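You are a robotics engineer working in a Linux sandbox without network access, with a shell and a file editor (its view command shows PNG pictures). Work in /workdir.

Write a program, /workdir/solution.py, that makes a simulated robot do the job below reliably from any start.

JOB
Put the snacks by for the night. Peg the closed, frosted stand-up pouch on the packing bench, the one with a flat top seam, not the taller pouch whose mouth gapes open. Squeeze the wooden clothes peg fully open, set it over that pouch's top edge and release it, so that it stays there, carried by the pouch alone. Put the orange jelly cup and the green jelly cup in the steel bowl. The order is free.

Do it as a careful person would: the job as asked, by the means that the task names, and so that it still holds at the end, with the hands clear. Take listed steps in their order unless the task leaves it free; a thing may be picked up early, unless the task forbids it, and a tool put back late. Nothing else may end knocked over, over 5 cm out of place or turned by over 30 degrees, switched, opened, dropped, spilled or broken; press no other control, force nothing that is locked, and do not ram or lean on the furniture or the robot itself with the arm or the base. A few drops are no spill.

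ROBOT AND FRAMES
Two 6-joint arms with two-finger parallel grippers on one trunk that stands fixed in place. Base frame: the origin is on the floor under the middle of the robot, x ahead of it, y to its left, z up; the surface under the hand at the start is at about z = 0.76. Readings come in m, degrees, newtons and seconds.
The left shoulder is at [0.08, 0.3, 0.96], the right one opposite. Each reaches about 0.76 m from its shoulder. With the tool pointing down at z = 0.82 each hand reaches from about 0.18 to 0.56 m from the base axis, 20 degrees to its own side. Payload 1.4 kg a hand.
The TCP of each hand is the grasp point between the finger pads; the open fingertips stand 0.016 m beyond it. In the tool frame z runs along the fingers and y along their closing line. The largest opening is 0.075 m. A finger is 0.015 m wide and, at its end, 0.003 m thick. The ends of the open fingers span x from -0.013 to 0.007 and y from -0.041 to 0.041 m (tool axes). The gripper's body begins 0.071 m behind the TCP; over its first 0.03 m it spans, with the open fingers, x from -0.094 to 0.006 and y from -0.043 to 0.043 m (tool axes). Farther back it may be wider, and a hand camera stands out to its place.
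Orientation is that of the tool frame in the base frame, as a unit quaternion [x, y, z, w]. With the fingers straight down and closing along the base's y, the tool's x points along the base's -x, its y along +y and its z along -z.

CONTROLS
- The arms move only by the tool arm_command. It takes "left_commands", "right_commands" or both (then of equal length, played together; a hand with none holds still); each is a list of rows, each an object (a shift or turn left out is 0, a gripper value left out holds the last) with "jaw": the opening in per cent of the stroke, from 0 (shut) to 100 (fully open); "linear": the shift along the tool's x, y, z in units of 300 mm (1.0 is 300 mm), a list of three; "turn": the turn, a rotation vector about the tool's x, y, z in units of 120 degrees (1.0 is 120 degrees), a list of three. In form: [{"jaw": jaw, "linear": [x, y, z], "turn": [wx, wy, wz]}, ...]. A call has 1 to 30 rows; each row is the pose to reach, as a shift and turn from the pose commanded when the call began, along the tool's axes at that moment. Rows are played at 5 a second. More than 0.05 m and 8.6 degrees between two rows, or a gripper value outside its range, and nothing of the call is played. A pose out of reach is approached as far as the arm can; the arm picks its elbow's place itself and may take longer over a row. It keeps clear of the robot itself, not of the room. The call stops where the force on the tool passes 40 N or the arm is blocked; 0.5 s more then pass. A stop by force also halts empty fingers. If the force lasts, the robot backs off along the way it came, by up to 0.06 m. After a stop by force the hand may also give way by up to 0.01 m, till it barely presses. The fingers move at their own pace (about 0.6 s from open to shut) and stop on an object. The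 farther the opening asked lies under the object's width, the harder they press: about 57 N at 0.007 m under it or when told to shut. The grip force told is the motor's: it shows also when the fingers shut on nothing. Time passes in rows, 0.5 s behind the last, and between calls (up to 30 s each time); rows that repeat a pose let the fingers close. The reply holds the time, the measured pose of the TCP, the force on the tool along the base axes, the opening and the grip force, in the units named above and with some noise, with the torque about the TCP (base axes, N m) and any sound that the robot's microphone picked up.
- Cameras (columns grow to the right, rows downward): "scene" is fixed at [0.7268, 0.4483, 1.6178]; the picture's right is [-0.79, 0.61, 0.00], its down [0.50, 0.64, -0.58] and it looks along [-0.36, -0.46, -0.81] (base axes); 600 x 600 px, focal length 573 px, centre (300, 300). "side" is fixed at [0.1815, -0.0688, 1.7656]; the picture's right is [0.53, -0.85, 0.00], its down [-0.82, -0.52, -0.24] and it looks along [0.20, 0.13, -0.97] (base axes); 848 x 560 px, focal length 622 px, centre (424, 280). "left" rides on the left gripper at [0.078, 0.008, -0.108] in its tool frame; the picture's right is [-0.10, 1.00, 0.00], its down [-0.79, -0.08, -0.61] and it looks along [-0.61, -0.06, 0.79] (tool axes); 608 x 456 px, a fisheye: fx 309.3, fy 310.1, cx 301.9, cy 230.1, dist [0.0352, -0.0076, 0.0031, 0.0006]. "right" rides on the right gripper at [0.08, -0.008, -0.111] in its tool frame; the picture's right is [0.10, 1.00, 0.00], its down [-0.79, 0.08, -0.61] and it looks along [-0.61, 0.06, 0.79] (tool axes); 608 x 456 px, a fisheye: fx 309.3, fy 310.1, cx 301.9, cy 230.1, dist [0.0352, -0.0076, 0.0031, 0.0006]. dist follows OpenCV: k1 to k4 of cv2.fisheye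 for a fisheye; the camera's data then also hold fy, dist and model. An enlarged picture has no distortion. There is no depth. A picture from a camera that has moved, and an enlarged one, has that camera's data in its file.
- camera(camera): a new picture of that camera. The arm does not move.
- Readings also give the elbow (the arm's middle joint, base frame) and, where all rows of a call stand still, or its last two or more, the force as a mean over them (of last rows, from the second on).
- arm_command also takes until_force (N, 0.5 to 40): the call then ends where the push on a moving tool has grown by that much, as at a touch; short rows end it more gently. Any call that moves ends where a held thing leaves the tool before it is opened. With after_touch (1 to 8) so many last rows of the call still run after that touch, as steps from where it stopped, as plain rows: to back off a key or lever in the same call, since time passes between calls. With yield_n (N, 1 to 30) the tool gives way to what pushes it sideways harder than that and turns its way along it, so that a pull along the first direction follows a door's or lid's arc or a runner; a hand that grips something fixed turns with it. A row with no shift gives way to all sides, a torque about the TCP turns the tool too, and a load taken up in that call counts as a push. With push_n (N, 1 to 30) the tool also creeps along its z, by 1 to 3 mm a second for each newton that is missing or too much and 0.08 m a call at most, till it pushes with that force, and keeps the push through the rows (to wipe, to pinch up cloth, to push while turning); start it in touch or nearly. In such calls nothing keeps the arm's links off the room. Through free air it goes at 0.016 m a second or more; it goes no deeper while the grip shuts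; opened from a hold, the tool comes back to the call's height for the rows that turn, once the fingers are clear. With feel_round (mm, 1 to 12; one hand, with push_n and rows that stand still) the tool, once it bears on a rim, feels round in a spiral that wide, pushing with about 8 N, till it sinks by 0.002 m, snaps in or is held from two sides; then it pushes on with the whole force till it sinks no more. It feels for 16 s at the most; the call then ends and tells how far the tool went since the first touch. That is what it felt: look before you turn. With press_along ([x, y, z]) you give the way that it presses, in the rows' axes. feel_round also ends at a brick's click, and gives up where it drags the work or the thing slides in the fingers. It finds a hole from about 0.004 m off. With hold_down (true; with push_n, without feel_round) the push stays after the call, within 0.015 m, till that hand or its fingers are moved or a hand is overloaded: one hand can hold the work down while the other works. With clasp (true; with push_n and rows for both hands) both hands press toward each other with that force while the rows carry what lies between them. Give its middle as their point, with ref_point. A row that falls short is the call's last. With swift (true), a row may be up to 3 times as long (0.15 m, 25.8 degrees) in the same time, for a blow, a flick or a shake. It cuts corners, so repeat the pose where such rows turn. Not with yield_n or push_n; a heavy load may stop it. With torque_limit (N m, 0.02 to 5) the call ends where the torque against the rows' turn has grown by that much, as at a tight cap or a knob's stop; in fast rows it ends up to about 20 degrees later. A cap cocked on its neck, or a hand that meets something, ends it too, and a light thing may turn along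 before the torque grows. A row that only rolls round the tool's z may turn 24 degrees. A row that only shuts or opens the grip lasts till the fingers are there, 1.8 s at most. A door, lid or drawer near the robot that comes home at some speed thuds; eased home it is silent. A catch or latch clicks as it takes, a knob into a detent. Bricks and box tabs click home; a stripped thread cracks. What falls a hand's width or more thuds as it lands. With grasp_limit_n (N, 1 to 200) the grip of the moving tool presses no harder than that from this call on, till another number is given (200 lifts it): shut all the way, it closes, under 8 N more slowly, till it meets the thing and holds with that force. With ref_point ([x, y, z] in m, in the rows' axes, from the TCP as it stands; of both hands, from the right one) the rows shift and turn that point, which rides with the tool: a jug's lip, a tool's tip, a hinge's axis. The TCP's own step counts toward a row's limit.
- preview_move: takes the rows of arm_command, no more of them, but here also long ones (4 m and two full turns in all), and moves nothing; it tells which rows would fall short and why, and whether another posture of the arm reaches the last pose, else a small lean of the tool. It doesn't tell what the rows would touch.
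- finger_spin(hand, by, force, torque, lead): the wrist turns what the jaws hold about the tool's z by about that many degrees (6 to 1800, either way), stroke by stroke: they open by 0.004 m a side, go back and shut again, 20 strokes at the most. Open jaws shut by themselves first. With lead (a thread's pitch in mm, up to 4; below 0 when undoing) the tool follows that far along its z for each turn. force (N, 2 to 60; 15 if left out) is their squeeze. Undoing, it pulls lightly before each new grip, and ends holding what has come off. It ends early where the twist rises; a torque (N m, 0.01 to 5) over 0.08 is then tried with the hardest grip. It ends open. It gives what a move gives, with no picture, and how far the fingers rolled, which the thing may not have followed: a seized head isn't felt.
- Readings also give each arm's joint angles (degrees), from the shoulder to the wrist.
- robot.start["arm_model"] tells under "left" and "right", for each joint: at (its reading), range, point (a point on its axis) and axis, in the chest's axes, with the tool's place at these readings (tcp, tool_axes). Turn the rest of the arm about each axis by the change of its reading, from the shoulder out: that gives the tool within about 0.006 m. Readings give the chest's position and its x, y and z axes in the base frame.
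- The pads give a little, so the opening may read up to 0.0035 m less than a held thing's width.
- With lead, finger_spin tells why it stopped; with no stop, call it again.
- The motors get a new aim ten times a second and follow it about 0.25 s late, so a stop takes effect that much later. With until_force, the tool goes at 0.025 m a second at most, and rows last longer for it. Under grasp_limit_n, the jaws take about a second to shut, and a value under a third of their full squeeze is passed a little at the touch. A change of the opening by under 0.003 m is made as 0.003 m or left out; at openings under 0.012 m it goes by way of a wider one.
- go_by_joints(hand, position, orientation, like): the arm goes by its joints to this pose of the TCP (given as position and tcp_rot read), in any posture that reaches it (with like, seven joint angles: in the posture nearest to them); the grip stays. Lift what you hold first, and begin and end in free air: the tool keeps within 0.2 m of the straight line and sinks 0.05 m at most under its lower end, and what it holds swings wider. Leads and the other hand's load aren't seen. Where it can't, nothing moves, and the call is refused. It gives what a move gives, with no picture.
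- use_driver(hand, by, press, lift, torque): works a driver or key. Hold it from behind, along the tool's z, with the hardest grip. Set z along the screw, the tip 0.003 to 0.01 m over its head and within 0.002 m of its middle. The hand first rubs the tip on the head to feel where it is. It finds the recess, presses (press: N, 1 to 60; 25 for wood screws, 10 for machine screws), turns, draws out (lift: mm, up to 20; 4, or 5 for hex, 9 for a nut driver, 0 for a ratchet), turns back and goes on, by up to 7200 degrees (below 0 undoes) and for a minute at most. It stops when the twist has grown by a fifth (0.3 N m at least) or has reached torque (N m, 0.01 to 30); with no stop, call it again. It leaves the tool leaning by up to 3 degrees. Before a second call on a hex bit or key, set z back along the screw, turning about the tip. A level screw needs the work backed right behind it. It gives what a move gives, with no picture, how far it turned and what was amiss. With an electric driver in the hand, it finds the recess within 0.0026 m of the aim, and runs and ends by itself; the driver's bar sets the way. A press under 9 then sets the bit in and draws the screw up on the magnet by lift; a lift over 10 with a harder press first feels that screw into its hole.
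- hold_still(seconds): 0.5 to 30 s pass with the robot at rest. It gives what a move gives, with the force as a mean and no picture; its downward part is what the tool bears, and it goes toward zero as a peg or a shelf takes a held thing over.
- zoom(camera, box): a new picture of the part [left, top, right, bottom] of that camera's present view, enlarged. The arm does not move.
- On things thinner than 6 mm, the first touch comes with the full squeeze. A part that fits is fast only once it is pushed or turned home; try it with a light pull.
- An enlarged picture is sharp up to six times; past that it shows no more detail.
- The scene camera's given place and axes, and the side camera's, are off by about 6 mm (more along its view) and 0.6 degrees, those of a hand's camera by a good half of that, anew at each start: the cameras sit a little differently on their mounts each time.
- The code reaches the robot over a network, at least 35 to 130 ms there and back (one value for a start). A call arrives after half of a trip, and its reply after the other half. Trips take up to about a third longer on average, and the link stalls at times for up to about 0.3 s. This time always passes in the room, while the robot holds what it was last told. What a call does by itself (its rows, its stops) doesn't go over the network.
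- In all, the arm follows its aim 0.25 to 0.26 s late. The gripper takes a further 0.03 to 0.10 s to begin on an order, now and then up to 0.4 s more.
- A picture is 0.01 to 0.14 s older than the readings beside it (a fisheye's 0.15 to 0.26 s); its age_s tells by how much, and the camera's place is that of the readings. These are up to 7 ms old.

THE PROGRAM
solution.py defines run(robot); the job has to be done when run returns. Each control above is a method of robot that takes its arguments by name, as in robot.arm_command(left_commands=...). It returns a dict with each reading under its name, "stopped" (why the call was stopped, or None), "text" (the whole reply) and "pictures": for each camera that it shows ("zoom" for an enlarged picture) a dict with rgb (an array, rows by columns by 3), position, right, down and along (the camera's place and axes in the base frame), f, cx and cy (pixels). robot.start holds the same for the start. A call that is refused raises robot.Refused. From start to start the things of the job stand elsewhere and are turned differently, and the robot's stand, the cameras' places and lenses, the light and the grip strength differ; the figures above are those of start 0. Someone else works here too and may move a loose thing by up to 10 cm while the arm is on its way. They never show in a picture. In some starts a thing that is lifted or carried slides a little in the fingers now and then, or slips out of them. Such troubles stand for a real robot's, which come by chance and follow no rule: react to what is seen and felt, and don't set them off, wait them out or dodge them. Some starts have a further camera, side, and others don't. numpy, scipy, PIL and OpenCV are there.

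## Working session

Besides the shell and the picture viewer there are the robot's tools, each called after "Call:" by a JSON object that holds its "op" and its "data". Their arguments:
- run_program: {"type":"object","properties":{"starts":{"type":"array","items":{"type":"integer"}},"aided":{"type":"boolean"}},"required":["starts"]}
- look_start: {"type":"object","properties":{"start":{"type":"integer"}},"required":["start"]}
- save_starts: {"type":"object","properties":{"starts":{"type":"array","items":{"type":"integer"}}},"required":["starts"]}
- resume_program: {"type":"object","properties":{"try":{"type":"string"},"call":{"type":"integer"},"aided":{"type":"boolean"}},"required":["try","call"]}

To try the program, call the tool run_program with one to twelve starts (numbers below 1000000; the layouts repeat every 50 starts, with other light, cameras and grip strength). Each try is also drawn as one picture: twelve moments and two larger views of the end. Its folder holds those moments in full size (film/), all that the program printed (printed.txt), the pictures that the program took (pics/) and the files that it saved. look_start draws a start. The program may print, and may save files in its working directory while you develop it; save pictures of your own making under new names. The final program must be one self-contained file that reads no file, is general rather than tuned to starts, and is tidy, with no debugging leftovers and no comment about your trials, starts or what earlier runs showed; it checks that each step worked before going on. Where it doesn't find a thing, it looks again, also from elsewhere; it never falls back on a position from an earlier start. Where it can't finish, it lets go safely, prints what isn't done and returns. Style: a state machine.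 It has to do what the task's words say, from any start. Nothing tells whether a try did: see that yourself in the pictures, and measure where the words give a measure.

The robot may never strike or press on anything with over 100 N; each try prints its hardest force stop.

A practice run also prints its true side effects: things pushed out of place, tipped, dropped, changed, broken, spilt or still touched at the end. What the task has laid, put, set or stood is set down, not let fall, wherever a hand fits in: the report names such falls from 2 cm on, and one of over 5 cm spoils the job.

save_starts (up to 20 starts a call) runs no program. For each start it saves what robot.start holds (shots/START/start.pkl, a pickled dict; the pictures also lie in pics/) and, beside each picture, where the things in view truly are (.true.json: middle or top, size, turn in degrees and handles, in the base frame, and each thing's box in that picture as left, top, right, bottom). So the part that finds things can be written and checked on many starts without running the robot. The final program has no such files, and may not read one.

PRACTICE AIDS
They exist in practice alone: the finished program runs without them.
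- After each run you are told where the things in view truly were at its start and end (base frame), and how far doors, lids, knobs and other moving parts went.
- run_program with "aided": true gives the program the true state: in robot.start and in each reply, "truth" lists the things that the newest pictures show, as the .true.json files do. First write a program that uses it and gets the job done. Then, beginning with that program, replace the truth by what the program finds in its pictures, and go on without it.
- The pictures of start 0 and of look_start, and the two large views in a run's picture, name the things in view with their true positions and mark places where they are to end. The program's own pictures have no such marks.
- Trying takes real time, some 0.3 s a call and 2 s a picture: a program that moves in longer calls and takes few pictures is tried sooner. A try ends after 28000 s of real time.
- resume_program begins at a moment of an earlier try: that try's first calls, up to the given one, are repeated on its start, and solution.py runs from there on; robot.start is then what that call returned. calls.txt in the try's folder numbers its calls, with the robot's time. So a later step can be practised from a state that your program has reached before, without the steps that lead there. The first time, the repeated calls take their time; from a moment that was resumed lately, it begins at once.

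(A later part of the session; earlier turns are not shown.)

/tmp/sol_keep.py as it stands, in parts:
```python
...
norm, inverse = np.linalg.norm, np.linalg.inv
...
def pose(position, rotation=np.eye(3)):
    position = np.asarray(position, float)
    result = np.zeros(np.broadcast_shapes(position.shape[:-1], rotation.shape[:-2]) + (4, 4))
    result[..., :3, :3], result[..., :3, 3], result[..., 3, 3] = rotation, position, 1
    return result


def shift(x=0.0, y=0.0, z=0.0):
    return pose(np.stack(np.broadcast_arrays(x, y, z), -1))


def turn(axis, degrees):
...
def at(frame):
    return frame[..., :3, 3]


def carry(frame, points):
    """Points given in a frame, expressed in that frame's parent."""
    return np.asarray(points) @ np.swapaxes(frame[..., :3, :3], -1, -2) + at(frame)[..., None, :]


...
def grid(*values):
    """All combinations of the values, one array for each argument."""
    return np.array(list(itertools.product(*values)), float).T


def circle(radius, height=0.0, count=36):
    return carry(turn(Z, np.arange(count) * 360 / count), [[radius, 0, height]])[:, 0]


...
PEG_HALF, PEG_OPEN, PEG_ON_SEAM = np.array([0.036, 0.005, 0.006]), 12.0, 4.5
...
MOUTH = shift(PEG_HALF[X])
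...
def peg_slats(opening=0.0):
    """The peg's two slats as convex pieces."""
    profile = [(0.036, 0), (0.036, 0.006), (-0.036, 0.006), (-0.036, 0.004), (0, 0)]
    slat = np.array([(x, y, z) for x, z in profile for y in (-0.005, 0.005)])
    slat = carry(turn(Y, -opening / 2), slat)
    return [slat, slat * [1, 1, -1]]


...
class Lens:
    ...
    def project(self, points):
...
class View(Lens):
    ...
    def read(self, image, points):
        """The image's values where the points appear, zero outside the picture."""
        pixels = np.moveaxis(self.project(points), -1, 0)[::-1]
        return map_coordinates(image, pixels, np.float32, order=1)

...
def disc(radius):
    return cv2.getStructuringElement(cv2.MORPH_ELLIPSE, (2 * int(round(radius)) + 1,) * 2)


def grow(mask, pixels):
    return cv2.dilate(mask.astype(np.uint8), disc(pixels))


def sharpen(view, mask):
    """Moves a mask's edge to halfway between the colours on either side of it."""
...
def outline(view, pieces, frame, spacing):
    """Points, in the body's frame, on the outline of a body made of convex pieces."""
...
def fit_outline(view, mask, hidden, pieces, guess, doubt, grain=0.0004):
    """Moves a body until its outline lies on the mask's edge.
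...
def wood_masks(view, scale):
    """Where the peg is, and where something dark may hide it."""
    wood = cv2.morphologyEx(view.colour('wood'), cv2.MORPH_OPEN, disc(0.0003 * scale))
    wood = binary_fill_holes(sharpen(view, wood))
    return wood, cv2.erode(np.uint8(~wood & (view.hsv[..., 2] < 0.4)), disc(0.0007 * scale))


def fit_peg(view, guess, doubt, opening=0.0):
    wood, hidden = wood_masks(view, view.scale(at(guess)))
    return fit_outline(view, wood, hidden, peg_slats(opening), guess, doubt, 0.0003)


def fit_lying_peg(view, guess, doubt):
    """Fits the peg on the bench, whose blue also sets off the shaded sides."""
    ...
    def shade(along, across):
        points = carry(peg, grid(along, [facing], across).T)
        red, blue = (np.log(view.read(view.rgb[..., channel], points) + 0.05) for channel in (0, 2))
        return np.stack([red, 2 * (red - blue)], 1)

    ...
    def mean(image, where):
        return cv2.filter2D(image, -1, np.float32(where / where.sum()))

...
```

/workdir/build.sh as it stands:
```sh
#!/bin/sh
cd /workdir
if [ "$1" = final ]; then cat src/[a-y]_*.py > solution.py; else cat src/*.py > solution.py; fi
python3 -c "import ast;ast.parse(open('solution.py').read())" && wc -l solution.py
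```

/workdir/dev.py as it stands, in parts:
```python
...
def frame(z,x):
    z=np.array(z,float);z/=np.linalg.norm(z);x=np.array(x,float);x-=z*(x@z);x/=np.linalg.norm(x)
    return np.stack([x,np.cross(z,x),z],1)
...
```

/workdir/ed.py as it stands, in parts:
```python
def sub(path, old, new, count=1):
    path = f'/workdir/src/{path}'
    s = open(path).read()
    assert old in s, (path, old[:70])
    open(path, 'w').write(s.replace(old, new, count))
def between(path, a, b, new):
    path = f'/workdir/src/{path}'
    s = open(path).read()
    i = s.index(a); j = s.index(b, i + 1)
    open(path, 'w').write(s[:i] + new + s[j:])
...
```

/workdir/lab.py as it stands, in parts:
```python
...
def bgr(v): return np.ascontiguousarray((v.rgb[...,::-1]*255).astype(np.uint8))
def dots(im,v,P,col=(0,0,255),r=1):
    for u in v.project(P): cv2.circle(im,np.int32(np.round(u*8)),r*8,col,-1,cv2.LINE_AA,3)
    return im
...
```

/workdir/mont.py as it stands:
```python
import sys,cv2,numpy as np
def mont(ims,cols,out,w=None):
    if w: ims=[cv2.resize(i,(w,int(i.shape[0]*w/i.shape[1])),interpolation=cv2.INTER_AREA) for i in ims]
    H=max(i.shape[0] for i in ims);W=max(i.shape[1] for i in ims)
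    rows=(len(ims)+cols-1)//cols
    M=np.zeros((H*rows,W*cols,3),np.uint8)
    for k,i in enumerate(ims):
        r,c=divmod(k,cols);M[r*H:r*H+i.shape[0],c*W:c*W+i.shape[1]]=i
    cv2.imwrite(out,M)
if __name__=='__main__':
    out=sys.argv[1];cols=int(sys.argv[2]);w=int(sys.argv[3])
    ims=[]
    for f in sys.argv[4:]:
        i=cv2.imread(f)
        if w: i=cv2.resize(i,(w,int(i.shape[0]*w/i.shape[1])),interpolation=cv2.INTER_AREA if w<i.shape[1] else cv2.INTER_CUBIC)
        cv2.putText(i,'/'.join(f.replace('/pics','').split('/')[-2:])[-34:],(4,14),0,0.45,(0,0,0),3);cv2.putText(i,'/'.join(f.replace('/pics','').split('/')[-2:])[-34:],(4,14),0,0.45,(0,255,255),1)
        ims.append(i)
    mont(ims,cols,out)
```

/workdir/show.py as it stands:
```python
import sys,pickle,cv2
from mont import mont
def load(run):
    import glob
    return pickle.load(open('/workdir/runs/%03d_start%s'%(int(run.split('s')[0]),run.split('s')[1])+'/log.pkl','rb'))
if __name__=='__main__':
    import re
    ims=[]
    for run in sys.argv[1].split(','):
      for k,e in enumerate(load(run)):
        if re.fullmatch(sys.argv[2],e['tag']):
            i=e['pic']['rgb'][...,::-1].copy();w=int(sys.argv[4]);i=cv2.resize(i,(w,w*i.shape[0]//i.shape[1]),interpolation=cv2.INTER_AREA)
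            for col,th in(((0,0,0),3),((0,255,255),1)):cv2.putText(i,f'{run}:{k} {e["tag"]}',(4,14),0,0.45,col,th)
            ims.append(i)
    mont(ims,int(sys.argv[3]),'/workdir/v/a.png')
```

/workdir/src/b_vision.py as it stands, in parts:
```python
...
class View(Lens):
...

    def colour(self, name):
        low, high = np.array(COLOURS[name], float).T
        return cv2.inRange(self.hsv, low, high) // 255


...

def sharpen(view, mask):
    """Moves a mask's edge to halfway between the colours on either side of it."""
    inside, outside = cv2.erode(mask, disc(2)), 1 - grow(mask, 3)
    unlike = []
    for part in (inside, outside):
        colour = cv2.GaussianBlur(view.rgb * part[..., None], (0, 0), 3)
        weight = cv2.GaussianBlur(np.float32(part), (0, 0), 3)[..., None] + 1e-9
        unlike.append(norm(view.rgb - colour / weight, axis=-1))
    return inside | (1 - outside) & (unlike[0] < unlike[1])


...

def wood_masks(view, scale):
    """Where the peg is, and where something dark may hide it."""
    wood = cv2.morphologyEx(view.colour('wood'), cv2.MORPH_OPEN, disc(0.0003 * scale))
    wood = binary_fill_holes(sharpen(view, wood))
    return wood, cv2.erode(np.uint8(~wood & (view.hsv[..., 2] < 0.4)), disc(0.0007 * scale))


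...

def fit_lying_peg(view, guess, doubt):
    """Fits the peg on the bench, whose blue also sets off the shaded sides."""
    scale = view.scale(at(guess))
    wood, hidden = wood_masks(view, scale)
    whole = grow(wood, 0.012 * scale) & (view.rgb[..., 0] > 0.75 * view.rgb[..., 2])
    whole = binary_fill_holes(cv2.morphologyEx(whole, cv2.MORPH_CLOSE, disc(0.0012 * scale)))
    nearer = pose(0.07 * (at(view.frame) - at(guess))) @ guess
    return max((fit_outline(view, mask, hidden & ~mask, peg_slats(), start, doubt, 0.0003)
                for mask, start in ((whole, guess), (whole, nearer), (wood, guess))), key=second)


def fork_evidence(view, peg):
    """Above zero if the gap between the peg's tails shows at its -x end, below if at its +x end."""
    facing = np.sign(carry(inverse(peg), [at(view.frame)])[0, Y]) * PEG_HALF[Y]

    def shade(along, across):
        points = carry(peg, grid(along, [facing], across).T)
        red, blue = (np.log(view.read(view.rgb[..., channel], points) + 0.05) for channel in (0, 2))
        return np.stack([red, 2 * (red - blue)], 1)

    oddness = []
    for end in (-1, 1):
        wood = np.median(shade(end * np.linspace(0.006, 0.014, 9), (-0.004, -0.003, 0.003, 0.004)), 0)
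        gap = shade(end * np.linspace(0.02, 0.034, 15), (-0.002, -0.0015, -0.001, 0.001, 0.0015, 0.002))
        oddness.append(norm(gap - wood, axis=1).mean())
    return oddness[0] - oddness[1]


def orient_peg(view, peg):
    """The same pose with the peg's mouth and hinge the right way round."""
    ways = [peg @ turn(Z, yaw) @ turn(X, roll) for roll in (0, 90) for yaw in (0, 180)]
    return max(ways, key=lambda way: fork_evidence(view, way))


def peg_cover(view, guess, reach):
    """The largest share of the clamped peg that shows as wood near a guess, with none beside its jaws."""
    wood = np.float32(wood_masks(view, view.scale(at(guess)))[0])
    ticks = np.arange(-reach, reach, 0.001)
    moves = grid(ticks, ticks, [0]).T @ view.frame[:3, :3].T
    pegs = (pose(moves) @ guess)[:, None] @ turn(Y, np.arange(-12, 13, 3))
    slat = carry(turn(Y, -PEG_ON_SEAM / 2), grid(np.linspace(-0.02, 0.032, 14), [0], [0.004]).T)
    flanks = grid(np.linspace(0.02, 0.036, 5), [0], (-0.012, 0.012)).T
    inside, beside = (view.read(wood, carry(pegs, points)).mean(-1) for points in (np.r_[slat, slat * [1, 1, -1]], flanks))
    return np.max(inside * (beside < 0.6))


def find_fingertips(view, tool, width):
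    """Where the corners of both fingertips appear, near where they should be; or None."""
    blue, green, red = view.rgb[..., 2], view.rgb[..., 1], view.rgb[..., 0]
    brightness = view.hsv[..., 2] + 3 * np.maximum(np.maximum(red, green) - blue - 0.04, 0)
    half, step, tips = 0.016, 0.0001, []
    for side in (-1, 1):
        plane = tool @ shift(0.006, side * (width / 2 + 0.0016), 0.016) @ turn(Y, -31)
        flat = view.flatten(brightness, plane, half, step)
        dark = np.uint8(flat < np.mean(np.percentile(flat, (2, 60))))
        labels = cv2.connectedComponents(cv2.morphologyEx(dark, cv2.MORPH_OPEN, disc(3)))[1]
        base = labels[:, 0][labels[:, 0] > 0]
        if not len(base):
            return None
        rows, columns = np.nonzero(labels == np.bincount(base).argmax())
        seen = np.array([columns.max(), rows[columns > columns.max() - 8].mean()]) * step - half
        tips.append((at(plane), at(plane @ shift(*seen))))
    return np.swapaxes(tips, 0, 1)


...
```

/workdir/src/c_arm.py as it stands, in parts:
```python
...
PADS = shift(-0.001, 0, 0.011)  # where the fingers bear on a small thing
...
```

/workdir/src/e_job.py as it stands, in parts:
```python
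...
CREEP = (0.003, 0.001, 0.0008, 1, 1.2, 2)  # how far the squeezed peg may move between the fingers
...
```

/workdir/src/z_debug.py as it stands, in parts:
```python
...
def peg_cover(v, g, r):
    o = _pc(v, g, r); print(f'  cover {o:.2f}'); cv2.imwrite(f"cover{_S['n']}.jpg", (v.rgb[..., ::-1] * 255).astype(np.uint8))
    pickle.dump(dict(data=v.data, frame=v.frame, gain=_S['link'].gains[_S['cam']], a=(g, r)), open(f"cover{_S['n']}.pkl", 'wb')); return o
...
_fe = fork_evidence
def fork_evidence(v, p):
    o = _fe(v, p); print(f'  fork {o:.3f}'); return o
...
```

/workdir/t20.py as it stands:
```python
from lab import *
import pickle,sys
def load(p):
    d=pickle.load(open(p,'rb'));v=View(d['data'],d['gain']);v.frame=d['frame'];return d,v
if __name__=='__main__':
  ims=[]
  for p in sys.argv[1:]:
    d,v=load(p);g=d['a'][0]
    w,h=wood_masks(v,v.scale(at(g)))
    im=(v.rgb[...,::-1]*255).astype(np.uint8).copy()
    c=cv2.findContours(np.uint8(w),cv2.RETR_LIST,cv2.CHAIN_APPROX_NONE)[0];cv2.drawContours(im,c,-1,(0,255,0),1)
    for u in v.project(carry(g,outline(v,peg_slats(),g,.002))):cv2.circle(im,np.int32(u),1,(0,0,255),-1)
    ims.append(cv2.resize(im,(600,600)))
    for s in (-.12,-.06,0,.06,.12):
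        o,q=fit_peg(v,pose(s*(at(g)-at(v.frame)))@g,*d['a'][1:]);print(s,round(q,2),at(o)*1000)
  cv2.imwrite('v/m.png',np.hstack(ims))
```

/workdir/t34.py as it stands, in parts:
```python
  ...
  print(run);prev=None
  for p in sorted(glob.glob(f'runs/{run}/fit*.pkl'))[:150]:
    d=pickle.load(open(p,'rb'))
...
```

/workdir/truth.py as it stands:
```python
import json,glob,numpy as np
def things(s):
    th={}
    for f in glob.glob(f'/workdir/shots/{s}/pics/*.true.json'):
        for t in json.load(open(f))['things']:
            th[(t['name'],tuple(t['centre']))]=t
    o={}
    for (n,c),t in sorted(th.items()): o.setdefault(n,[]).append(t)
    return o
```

View /workdir/v/m.png

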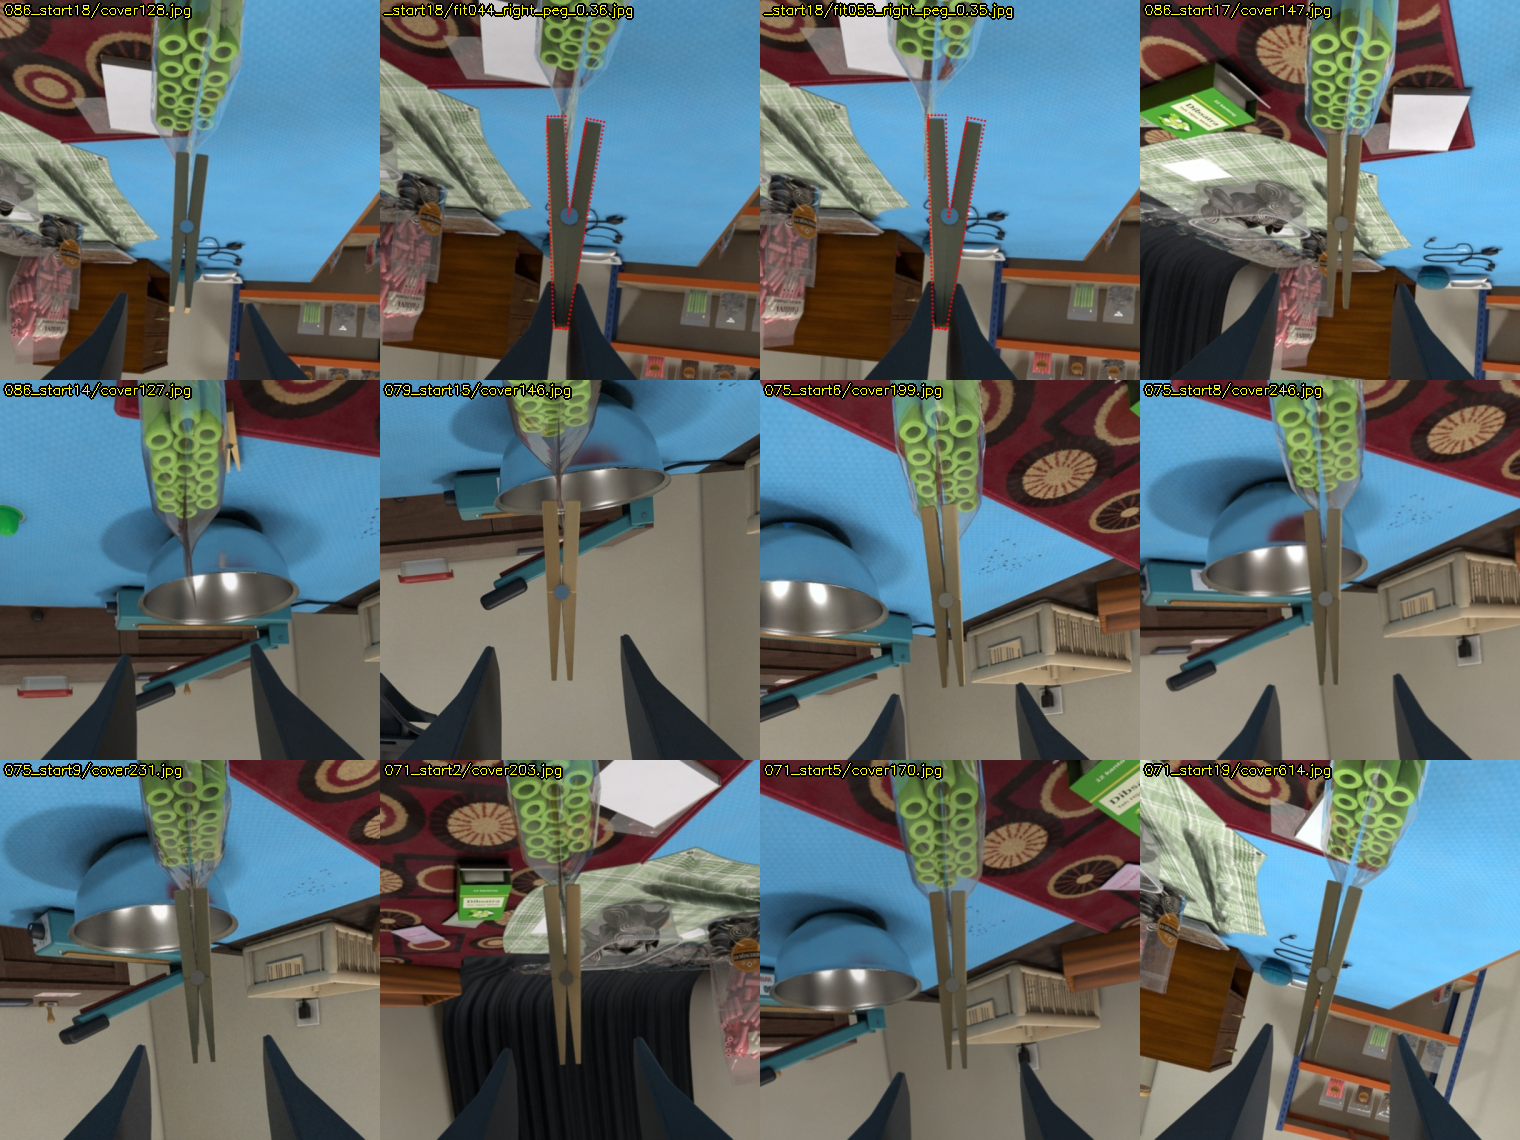

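```bash
cd /workdir && cat lab.py | head -20; cat > t46.py <<'EOF'
from t20 import *
import glob
def tone(view, points=None):
    rgb = view.rgb if points is None else np.stack([view.read(view.rgb[..., k], points) for k in range(3)], -1)
    logs = np.log(rgb + 0.05); level = logs.mean(-1, keepdims=True)
    return np.concatenate([level / 0.35, (logs - level) / 0.09], -1)
def slat_points(opening, face, lo=-0.018):
    slat = carry(turn(Y, -opening / 2), grid([*np.linspace(lo, -0.006, 4), *np.linspace(0.007, 0.031, 9)], [face], [0.0035]).T)
    return np.r_[slat, slat * [1, 1, -1]]
def facing(view, peg): return np.sign(carry(inverse(peg), [at(view.frame)])[0, Y]) * PEG_HALF[Y]
def new_fit(view, guess, doubt):
    scale = view.scale(at(guess))
    wood = np.median(tone(view, carry(guess, slat_points(PEG_OPEN, facing(view, guess)))), 0)
    like = np.uint8(norm(tone(view) - wood, axis=-1) < 1)
    mask = cv2.morphologyEx(like, cv2.MORPH_OPEN, disc(0.0003 * scale))
    mask = binary_fill_holes(sharpen(view, mask))
    hidden = cv2.erode(np.uint8(~mask & (view.hsv[..., 2] < 0.25)), disc(0.0007 * scale))
    return (*fit_outline(view, mask, hidden, peg_slats(PEG_OPEN), guess, doubt, 0.0003), mask)
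if __name__ == '__main__':
  ims = []
  for run in sorted(glob.glob('runs/0[789]*')):
    k = 0
    for p in sorted(glob.glob(run + '/fit*.pkl')):
        d = pickle.load(open(p, 'rb'))
        if d['f'] != 'fit_peg' or len(d['a']) < 3: continue
        if abs(d['a'][1][5] - 4) < .1: continue
        k += 1
        if k not in (1, 3): continue
        d, v = load(p); g = d['a'][0]
        o0, q0 = fit_peg(v, g, CREEP, PEG_OPEN); o1, q1, m = new_fit(v, g, CREEP)
        print(p[5:], f'{q0:.2f} {q1:.2f}', np.round(at(inverse(o0 @ MOUTH) @ o1 @ MOUTH) * 1000, 1), np.round(at(inverse(g @ MOUTH) @ o1 @ MOUTH) * 1000, 1))
        if k == 3:
            im = (v.rgb[..., ::-1] * 255).astype(np.uint8).copy()
            cv2.drawContours(im, cv2.findContours(np.uint8(m), cv2.RETR_LIST, cv2.CHAIN_APPROX_NONE)[0], -1, (0, 255, 0), 1)
            for u in v.project(carry(o1, outline(v, peg_slats(PEG_OPEN), o1, .002))): cv2.circle(im, np.int32(u), 2, (0, 0, 255), -1)
            im = cv2.resize(im, (520, 520))[:, 150:370]; cv2.putText(im, f'{p[5:16]} {q1:.2f}', (2, 14), 0, .5, (0, 255, 255), 1); ims.append(im)
  from mont import mont
  mont(ims[-21:], 7, 'v/m.png')
EOF
./build.sh >/dev/null; time python3 t46.py
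```

```text
import pickle,time,sys,json,glob,os
for f in sorted(glob.glob('/workdir/src/[a-y]_*.py')): exec(compile(open(f).read(),f,'exec'))
from truth import things
from show import load
from mont import mont
np.set_printoptions(precision=1,suppress=True,linewidth=200)
def start(s): return pickle.load(open(f'/workdir/shots/{s}/start.pkl','rb'))
def bgr(v): return np.ascontiguousarray((v.rgb[...,::-1]*255).astype(np.uint8))
def dots(im,v,P,col=(0,0,255),r=1):
    for u in v.project(P): cv2.circle(im,np.int32(np.round(u*8)),r*8,col,-1,cv2.LINE_AA,3)
    return im
def label(im,t,y=14):
    for col,th in(((0,0,0),3),((0,255,255),1)):cv2.putText(im,t,(4,y),0,0.5,col,th)
    return im
def crop(im,v,p,rad,size=300):
    u=v.project(p);r=rad*v.scale(p);return cv2.warpAffine(im,np.array([[size/2/r,0,size/2-u[0]*size/2/r],[0,size/2/r,size/2-u[1]*size/2/r]]),(size,size),flags=cv2.INTER_AREA)
070_start1/fit081.pkl 0.94 0.63 [ 0.4 -1.2 -0. ] [ 0.8 -0.2 -0.5]
070_start1/fit085.pkl 0.90 0.62 [ 0.1 -0.2 -0. ] [-0.2  0.  -0.7]
070_start19/fit102.pkl 0.84 0.73 [ 0.2 -0.5 -0. ] [-0.5 -0.1 -0.5]
070_start19/fit106.pkl 0.82 0.75 [-0.1  0.3 -0. ] [-0.3 -0.8 -0.6]
070_start2/fit097.pkl 0.96 0.90 [-0.  0. -0.] [ 1.9 -1.2 -0.8]
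070_start2/fit105.pkl 0.97 0.92 [-0.1  0.3 -0. ] [-0.3  0.4 -0.4]
070_start3/fit095.pkl 1.00 0.84 [-1.4 -5.5 -0.3] [-1.3 -4.4  0.2]
070_start3/fit099.pkl 0.97 0.87 [ 0.1 -0.9 -0.1] [-0.1 -0.2  0.4]
071_start19/fit115.pkl 0.83 0.79 [ 0.1 -0.5 -0. ] [-0.1  1.2 -1.1]
071_start19/fit122.pkl 0.81 0.72 [ 0.1 -0.4 -0. ] [-0.2 -0.2 -1.2]
071_start2/fit097.pkl 1.00 0.92 [ 0.4 -0.9 -0.1] [ 1.5  0.5 -1.4]
071_start2/fit102.pkl 1.00 0.90 [ 0.2 -0.4 -0.1] [ 0.4  0.  -0.8]
071_start5/fit083.pkl 0.65 0.44 [-2.4 -1.5 -0.2] [-1.3 -2.5 -1.3]
071_start5/fit087.pkl 0.79 0.87 [ 0.7 -1.5 -0.1] [ 0.5 -0.3 -0.7]
075_start15/fit116.pkl 0.67 0.82 [-0.2  0.7 -0. ] [1.  0.9 1.2]
075_start15/fit122.pkl 0.72 0.80 [-0.2  1.5 -0. ] [-0.6  1.4  0.2]
075_start6/fit091.pkl 0.85 0.85 [ 0.6 -1.3 -0.1] [-1.3 -4.6  0.4]
075_start6/fit100.pkl 0.86 0.89 [ 0.5 -1.2 -0. ] [ 0.4 -1.1  0.3]
075_start8/fit118.pkl 0.91 0.57 [-0.1  0.5 -0.2] [0.9 1.6 0. ]
075_start8/fit122.pkl 0.91 0.69 [ 0.5 -1.1 -0. ] [ 0.4 -0.4 -0.4]
075_start9/fit111.pkl 0.91 0.85 [ 0.1  0.5 -0.1] [ 0.5 -0.8 -0.4]
075_start9/fit115.pkl 0.85 0.81 [ 0.2 -0.7 -0.1] [-0.4  0.7 -0.4]
079_start14/fit046.pkl 0.79 0.70 [ 0.1 -0.3 -0. ] [ 1.5 -2.1  2.6]
079_start14/fit053.pkl 0.85 0.77 [ 0.1 -0.3 -0.1] [ 0.1 -1.5  2.2]
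079_start15/fit064.pkl 0.61 0.81 [-0.6 -0.5 -0.1] [0.8 0.6 1.1]
079_start15/fit074.pkl 0.82 0.81 [-0.1  0.5 -0. ] [ 0.1 -0.4  0.9]
079_start19/fit123.pkl 0.78 0.77 [-0.2  0.9 -0. ] [ 2.3  2.  -0.6]
079_start19/fit129.pkl 0.83 0.77 [-0.1  0.1 -0. ] [ 0.2  0.1 -0.9]
086_start14/fit052.pkl 0.76 0.70 [ 0.6 -1.5 -0.1] [ 0.6 -2.3  0.7]
086_start14/fit059.pkl 0.85 0.74 [ 0.3 -0.7 -0. ] [ 0.2 -0.2  0.5]
086_start17/fit065.pkl 0.90 0.90 [ 0.1 -0.7  0. ] [ 0.6 -0.2 -0.5]
086_start17/fit071.pkl 0.93 0.89 [-0.2  0.6 -0. ] [-0.1 -0.5 -0.3]
086_start18/fit044.pkl 0.36 0.88 [ 0.4 -2.2 -0.3] [-0.2 -9.5  0.3]
086_start18/fit055.pkl 0.35 0.88 [ 0.4 -3.4 -0.2] [-0.2 -9.9  0.2]
real	0m29.453s
user	0m17.473s
sys	0m3.406s
```

View /workdir/v/m.png

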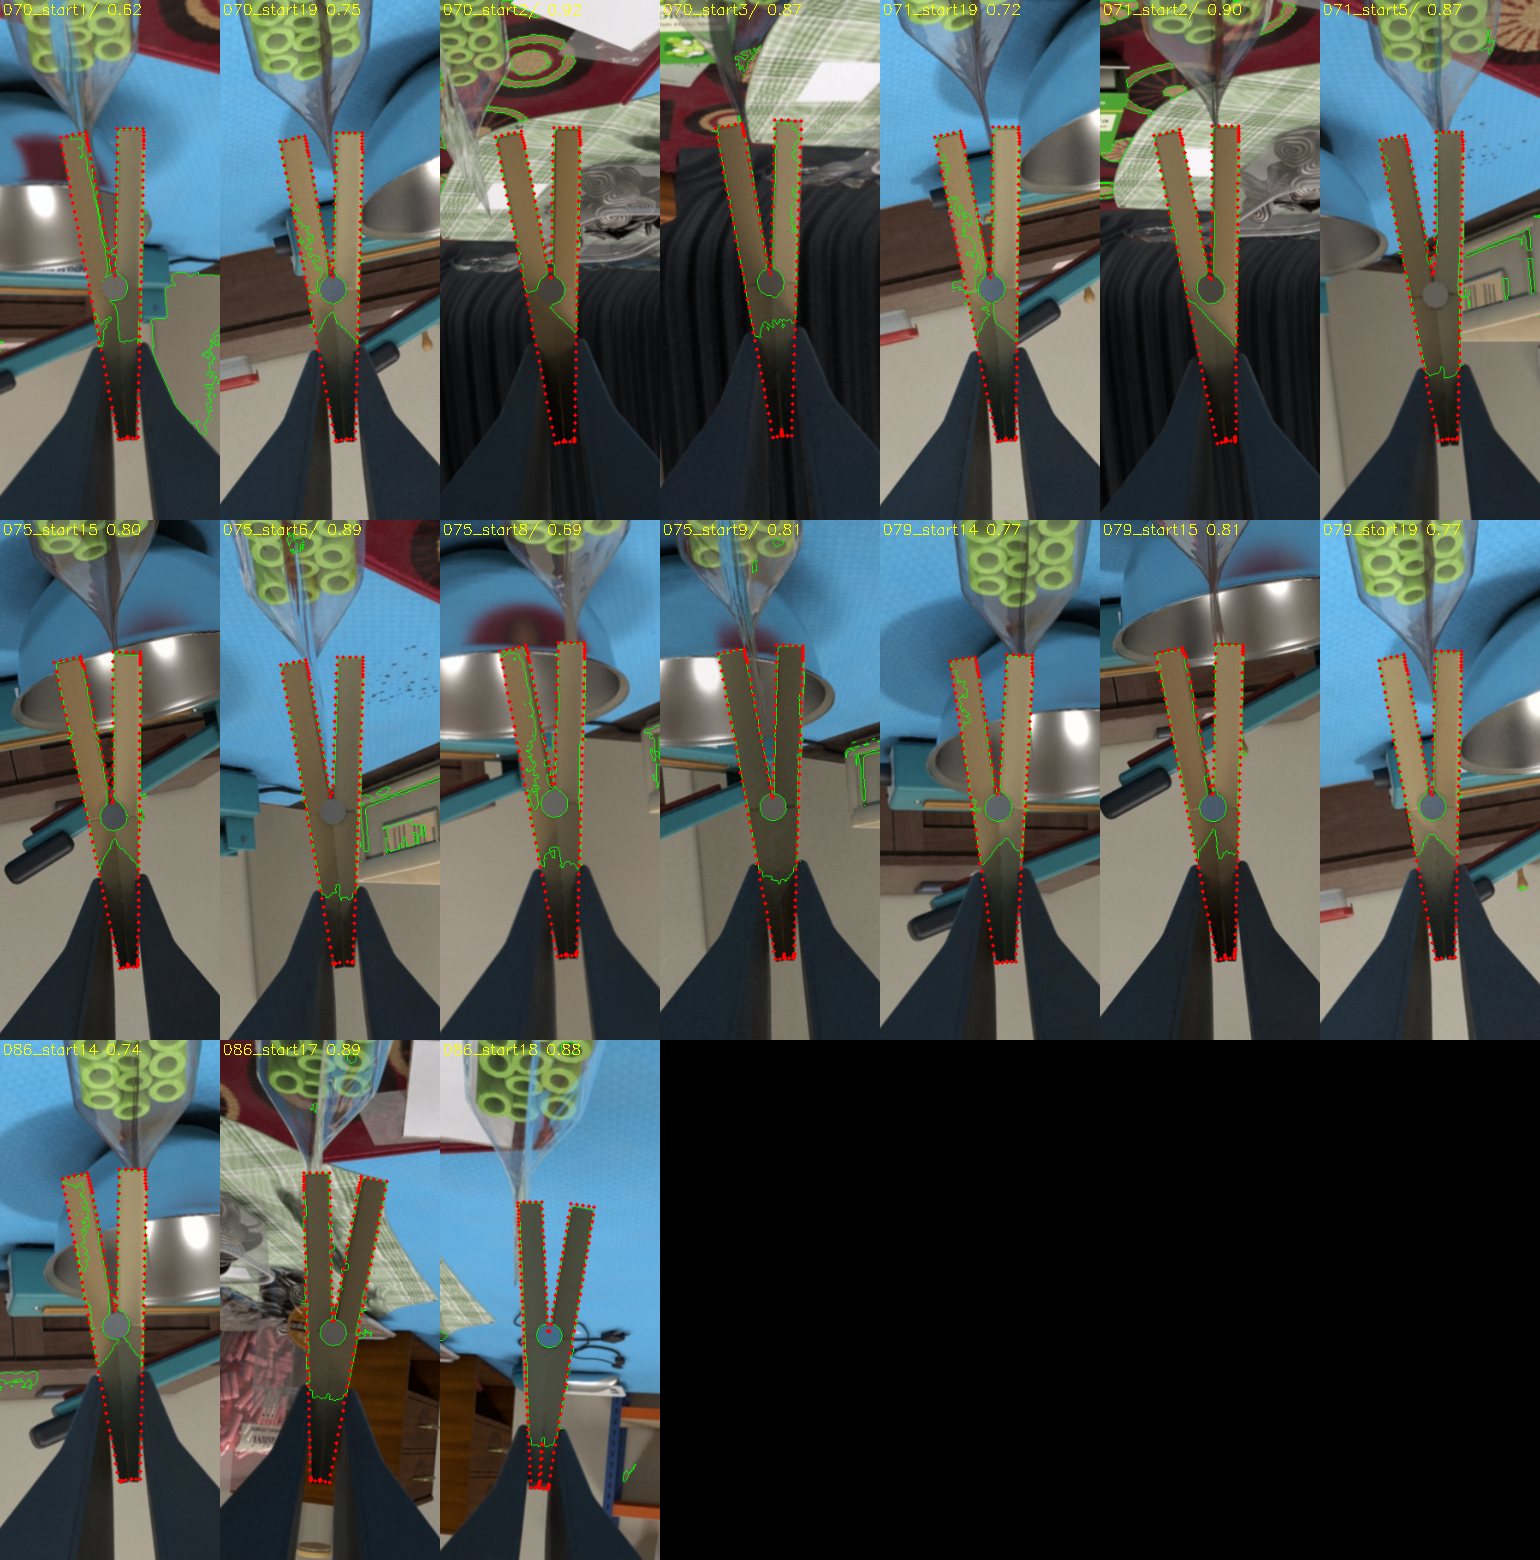

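```bash
cd /workdir && cat > p1.py <<'EOF'
from ed import *
between(B, "def wood_masks(view, scale):", "def fork_evidence", '''def fit_lying_peg(view, guess, doubt):
    """Fits the peg on the bench, whose blue also sets off the shaded sides."""
    scale, sight = view.scale(at(guess)), at(view.frame) - at(guess)
    wood = solid(view, view.colour('wood'), scale)
    dark = cv2.erode(np.uint8(view.hsv[..., 2] < 0.4), disc(0.0007 * scale))
    whole = grow(wood, 0.012 * scale) & (view.rgb[..., 0] > 0.75 * view.rgb[..., 2])
    whole = binary_fill_holes(cv2.morphologyEx(whole, cv2.MORPH_CLOSE, disc(0.0012 * scale)))
    nearer = pose(1.5 * doubt[Z] * sight / norm(sight)) @ guess
    return max((fit_outline(view, mask, dark & ~grow(mask, 0.0007 * scale), peg_slats(), start, doubt, 0.0003)
                for mask, start in ((whole, guess), (whole, nearer), (wood, guess))), key=second)


def near_face(view, peg):
    """The y of the peg's side that faces the camera."""
    return np.sign(carry(inverse(peg), [at(view.frame)])[0, Y]) * PEG_HALF[Y]


def along_slats(opening, x, y, z):
    """Points given for one slat of the shut peg, on both slats of the opened one."""
    points = carry(turn(Y, -opening / 2), grid(x, [y], [z]).T)
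    return np.array([points, points * [1, 1, -1]])


def jaw_tones(view, peg):
    """The tones of four parts of the open peg's jaws, as the light falls on them."""
    points = along_slats(PEG_OPEN, np.linspace(0.006, 0.031, 10), near_face(view, peg), 0.003)
    return np.median(view.tones(carry(peg, points)).reshape(4, 5, -1), 1)


def resembles(tones, samples):
    return np.min([norm(tones - sample, axis=-1) for sample in samples], 0) < 1


def fit_open_peg(view, guess, doubt):
    """Fits the peg in the hand by its jaws; the fingers shade its tails."""
    scale = view.scale(at(guess))
    wood = solid(view, resembles(view.tones(), jaw_tones(view, guess)), scale)
    tails = np.zeros(wood.shape, np.uint8)
    cv2.circle(tails, np.int32(view.project(at(guess @ shift(-0.028)))), int(0.022 * scale), 1, -1)
    return fit_outline(view, wood, tails, peg_slats(PEG_OPEN), guess, doubt, 0.0003)


''')
sub(B, "    facing = np.sign(carry(inverse(peg), [at(view.frame)])[0, Y]) * PEG_HALF[Y]\n\n    def shade(along, across):\n        points = carry(peg, grid(along, [facing], across).T)",
       "    def shade(along, across):\n        points = carry(peg, grid(along, [near_face(view, peg)], across).T)")
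between(B, "def peg_cover(view, guess, reach):", "def find_fingertips", '''def peg_cover(view, guess, wood, reach=0.012):
    """The largest share of the clamped peg, near a guess, that has the wood's tones and stands out."""
    ticks = np.arange(-reach, reach, 0.001)
    moves = grid(ticks, ticks, [0]).T @ view.frame[:3, :3].T
    pegs = (pose(moves) @ guess)[:, None, None] @ turn(Y, np.arange(-12, 13, 2))[:, None]
    inside, beside = (view.tones(carry(pegs, along_slats(PEG_ON_SEAM, np.linspace(-0.014, 0.032, 12), near_face(view, guess), z)))
                      for z in (0.0035, 0.0085))
    dimmed = [1 / 2, 1 / 1.5, 1 / 1.5, 1 / 1.5]
    return np.max(np.mean(resembles(inside * dimmed, wood * dimmed) & (norm(inside - beside, axis=-1) > 0.6), (-1, -2)))


''')
between(B, "def sharpen(view, mask):", "    inside, outside = cv2", '''def solid(view, mask, scale):
    """A mask without specks and holes, its edge moved to halfway between the colours on either side."""
    mask = cv2.morphologyEx(np.uint8(mask), cv2.MORPH_OPEN, disc(0.0003 * scale))
''')
sub(B, "    return inside | (1 - outside) & (unlike[0] < unlike[1])", "    return binary_fill_holes(inside | (1 - outside) & (unlike[0] < unlike[1]))")
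sub(B, "    def colour(self, name):", '''    def tones(self, points=None):
        """Brightness and tint of all pixels, or at points, scaled so that alike surfaces differ by under one."""
        rgb = self.rgb if points is None else np.stack([self.read(plane, points) for plane in cv2.split(self.rgb)], -1)
        logs = np.log(rgb + 0.05)
        level = logs.mean(-1, keepdims=True)
        return np.concatenate([level / 0.35, (logs - level) / 0.1], -1)

    def colour(self, name):''')
EOF
cp -r src src_old3 && cat ed.py && python3 p1.py && cat > t46.py <<'EOF'
from t20 import *
import glob
ims = []
for run in sorted(glob.glob('runs/0[789]*')):
    k = 0; wood = None
    for p in sorted(glob.glob(run + '/fit*.pkl')):
        d = pickle.load(open(p, 'rb'))
        if d['f'] != 'fit_peg' or len(d['a']) < 3: continue
        if abs(d['a'][1][5] - 4) < .1: continue
        k += 1
        if k not in (1, 3): continue
        d, v = load(p); g = d['a'][0]
        o0, q0 = d['out']; o1, q1 = fit_open_peg(v, g, CREEP); wood = jaw_tones(v, o1)
        sw = [round(fit_open_peg(v, d['tool'] @ PADS @ turn(Y, a) @ inverse(d['tool'] @ PADS) @ o1, CREEP)[1], 2) for a in (-20, 20)] if k == 3 else ''
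        print(p[5:], f'{q0:.2f} {q1:.2f}', np.round(at(inverse(o0 @ MOUTH) @ o1 @ MOUTH) * 1000, 1), np.round(at(inverse(g @ MOUTH) @ o1 @ MOUTH) * 1000, 1), sw)
    for p in glob.glob(run + '/cover*.pkl'):
        d, v = load(p); g = d['a'][0]
        t0 = time.time(); print('   cover', round(peg_cover(v, g, wood), 2), 'beside', [round(peg_cover(v, g @ shift(z=z), wood), 2) for z in (-0.05, -0.03, 0.03, 0.05)], round((time.time() - t0) / 5, 2))
EOF
time python3 t46.py
```

```text
def sub(path, old, new, count=1):
    path = f'/workdir/src/{path}'
    s = open(path).read()
    assert old in s, (path, old[:70])
    open(path, 'w').write(s.replace(old, new, count))
def between(path, a, b, new):
    path = f'/workdir/src/{path}'
    s = open(path).read()
    i = s.index(a); j = s.index(b, i + 1)
    open(path, 'w').write(s[:i] + new + s[j:])
A, B, C, D, E, G = 'a_geometry.py', 'b_vision.py', 'c_arm.py', 'd_plan.py', 'e_job.py', 'z_debug.py'
070_start1/fit081.pkl 0.95 0.91 [-0.5  1.1 -0. ] [-0.1  2.1 -0.5] 
070_start1/fit085.pkl 0.89 0.96 [-0.8  1.6 -0. ] [-1.1  2.1 -0.7] [np.float64(0.83), np.float64(0.85)]
070_start19/fit102.pkl 0.84 0.98 [-0.5  1.2  0. ] [-1.1  1.6 -0.4] 
070_start19/fit106.pkl 0.82 0.96 [-0.3  0.8  0. ] [-0.7  0.5 -0.5] [np.float64(0.89), np.float64(0.93)]
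070_start2/fit097.pkl 0.95 0.95 [-0.1  0.  -0. ] [ 1.7 -0.6 -0.8] 
070_start2/fit105.pkl 0.97 0.95 [-0.2  0.6 -0. ] [-0.4  0.7 -0.4] [np.float64(0.82), np.float64(0.82)]
070_start3/fit095.pkl 1.00 0.99 [-0.1  0.3  0. ] [-0.1  1.2  0.4] 
070_start3/fit099.pkl 0.97 0.97 [-0.2  1.   0. ] [-0.4  1.5  0.5] [np.float64(0.91), np.float64(0.95)]
071_start19/fit115.pkl 0.84 0.97 [-0.5  1.2  0. ] [-0.6  2.5 -1.1] 
071_start19/fit122.pkl 0.81 0.94 [-0.3  1.   0. ] [-0.8  1.8 -1.2] [np.float64(0.88), np.float64(0.75)]
   cover 1.0 beside [np.float64(0.21), np.float64(0.42), np.float64(0.38), np.float64(0.42)] 0.28
071_start2/fit097.pkl 1.00 0.96 [ 0.1 -0.3 -0.1] [ 1.3  0.8 -1.4] 
071_start2/fit102.pkl 0.99 0.96 [ 0.1 -0.2 -0.1] [ 0.2  0.3 -0.8] [np.float64(0.88), np.float64(0.94)]
   cover 1.0 beside [np.float64(0.17), np.float64(0.21), np.float64(0.08), np.float64(0.08)] 0.28
071_start5/fit083.pkl 0.65 0.70 [-0.1  0.4  0. ] [ 0.9 -0.4 -1.1] 
071_start5/fit087.pkl 0.80 0.81 [ 0.2 -0.1 -0.1] [ 0.1  0.9 -0.7] [np.float64(0.54), np.float64(0.8)]
   cover 1.0 beside [np.float64(0.46), np.float64(0.42), np.float64(0.62), np.float64(0.5)] 0.27
075_start15/fit116.pkl 0.67 0.99 [-0.6  1.1 -0. ] [0.7 1.2 1.2] 
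075_start15/fit122.pkl 0.72 0.80 [-0.4  1.9  0. ] [-0.7  1.8  0.3] [np.float64(0.88), np.float64(0.66)]
   cover 0.17 beside [np.float64(0.12), np.float64(0.21), np.float64(0.17), np.float64(0.08)] 0.28
075_start6/fit091.pkl 0.85 0.42 [-0.1  0.4 -0. ] [-1.8 -2.9  0.5] 
075_start6/fit100.pkl 0.86 0.87 [ 0.6 -1.7 -0.1] [ 0.5 -1.6  0.2] [np.float64(0.56), np.float64(0.86)]
   cover 1.0 beside [np.float64(0.46), np.float64(0.5), np.float64(0.54), np.float64(0.54)] 0.29
075_start8/fit118.pkl 0.91 0.33 [ 0.6 -0.6 -0.2] [1.5 0.5 0. ] 
075_start8/fit122.pkl 0.91 0.97 [-0.5  1.2  0. ] [-0.6  1.9 -0.3] [np.float64(0.86), np.float64(0.82)]
   cover 1.0 beside [np.float64(0.25), np.float64(0.29), np.float64(0.46), np.float64(0.71)] 0.32
075_start9/fit111.pkl 0.91 0.97 [ 0.1  0.3 -0.1] [ 0.5 -1.  -0.4] 
075_start9/fit115.pkl 0.85 0.98 [ 0.1 -0.4 -0.1] [-0.4  0.9 -0.4] [np.float64(0.81), np.float64(0.68)]
   cover 1.0 beside [np.float64(0.46), np.float64(0.54), np.float64(0.54), np.float64(0.67)] 0.31
079_start14/fit046.pkl 0.79 0.91 [-0.1  0.1  0. ] [ 1.3 -1.7  2.6] 
079_start14/fit053.pkl 0.85 0.99 [-0.4  1.  -0. ] [-0.4 -0.2  2.3] [np.float64(0.88), np.float64(0.96)]
   cover 0.12 beside [np.float64(0.04), np.float64(0.08), np.float64(0.12), np.float64(0.25)] 0.31
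079_start15/fit064.pkl 0.61 1.00 [-1.   0.9 -0. ] [0.4 2.  1.2] 
079_start15/fit074.pkl 0.82 0.96 [-0.3  0.9 -0. ] [-0.   0.   0.9] [np.float64(0.91), np.float64(0.89)]
   cover 1.0 beside [np.float64(0.17), np.float64(0.17), np.float64(0.08), np.float64(0.04)] 0.33
079_start19/fit123.pkl 0.78 0.97 [-0.7  1.8  0. ] [ 1.9  2.9 -0.5] 
079_start19/fit129.pkl 0.83 0.98 [-0.5  1.1  0. ] [-0.2  1.  -0.8] [np.float64(0.91), np.float64(0.96)]
086_start14/fit052.pkl 0.76 0.97 [-0.3  0.8 -0. ] [-0.2  0.   0.8] 
086_start14/fit059.pkl 0.85 0.97 [-0.2  0.6 -0. ] [-0.3  1.1  0.5] [np.float64(0.86), np.float64(0.93)]
   cover 0.08 beside [np.float64(0.0), np.float64(0.08), np.float64(0.12), np.float64(0.21)] 0.28
086_start17/fit065.pkl 0.90 0.98 [ 0.4 -0.7  0. ] [ 0.8 -0.2 -0.5] 
086_start17/fit071.pkl 0.93 0.96 [-0.1  0.5  0. ] [-0.1 -0.7 -0.3] [np.float64(0.87), np.float64(0.86)]
   cover 1.0 beside [np.float64(0.12), np.float64(0.21), np.float64(0.17), np.float64(0.04)] 0.3
086_start18/fit044.pkl 0.36 0.96 [ 0.1 -1.8 -0.3] [-0.4 -9.1  0.3] 
086_start18/fit055.pkl 0.35 0.96 [ 0.1 -2.9 -0.2] [-0.5 -9.5  0.2] [np.float64(0.89), np.float64(0.74)]
   cover 1.0 beside [np.float64(0.71), np.float64(0.71), np.float64(0.12), np.float64(0.12)] 0.27
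real	0m40.500s
user	0m37.225s
sys	0m2.630s
```

```bash
cd /workdir && cat > t47.py <<'EOF'
from t20 import *
ims=[]
for p in sys.argv[1:]:
    d, v = load(p); g = d['a'][0]
    o1, q1 = fit_open_peg(v, g, CREEP); o2, q2 = fit_open_peg(v, o1, CREEP); print(q1, q2, jaw_tones(v, g))
    m = solid(v, resembles(v.tones(), jaw_tones(v, g)), v.scale(at(g)))
    im = bgr(v); cv2.drawContours(im, cv2.findContours(np.uint8(m), cv2.RETR_LIST, cv2.CHAIN_APPROX_NONE)[0], -1, (0, 255, 0), 1)
    dots(im, v, carry(g, outline(v, peg_slats(PEG_OPEN), g, .002)), (255, 0, 0)); dots(im, v, carry(o1, outline(v, peg_slats(PEG_OPEN), o1, .002)))
    ims.append(cv2.resize(im, (520, 520))[:, 100:420])
mont(ims, 4, 'v/m.png')
EOF
python3 t47.py runs/075_start6/fit091.pkl runs/075_start8/fit118.pkl runs/071_start5/fit083.pkl runs/075_start15/fit122.pkl
```

```text
0.4215686274509804 0.4019138755980861 [[-2.3  1.   0.5 -1.5]
 [-2.2  0.9  0.5 -1.4]
 [-2.5  1.6  0.6 -2.2]
 [-2.4  1.7  0.5 -2.2]]
0.32857142857142857 0.2702702702702703 [[-2.3  0.9  0.5 -1.4]
 [-2.2  0.8  0.5 -1.4]
 [-2.5  1.6  0.5 -2.1]
 [-2.4  1.7  0.5 -2.2]]
0.7033492822966507 0.6666666666666666 [[-2.8  0.9  0.5 -1.4]
 [-2.8  1.   0.5 -1.5]
 [-2.9  1.7  0.5 -2.3]
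 [-2.8  1.9  0.5 -2.4]]
0.8009708737864077 0.8115942028985508 [[-1.9  1.8  0.5 -2.3]
 [-1.8  1.8  0.5 -2.3]
 [-2.3  2.4  0.5 -2.9]
 [-2.3  2.3  0.5 -2.8]]
```

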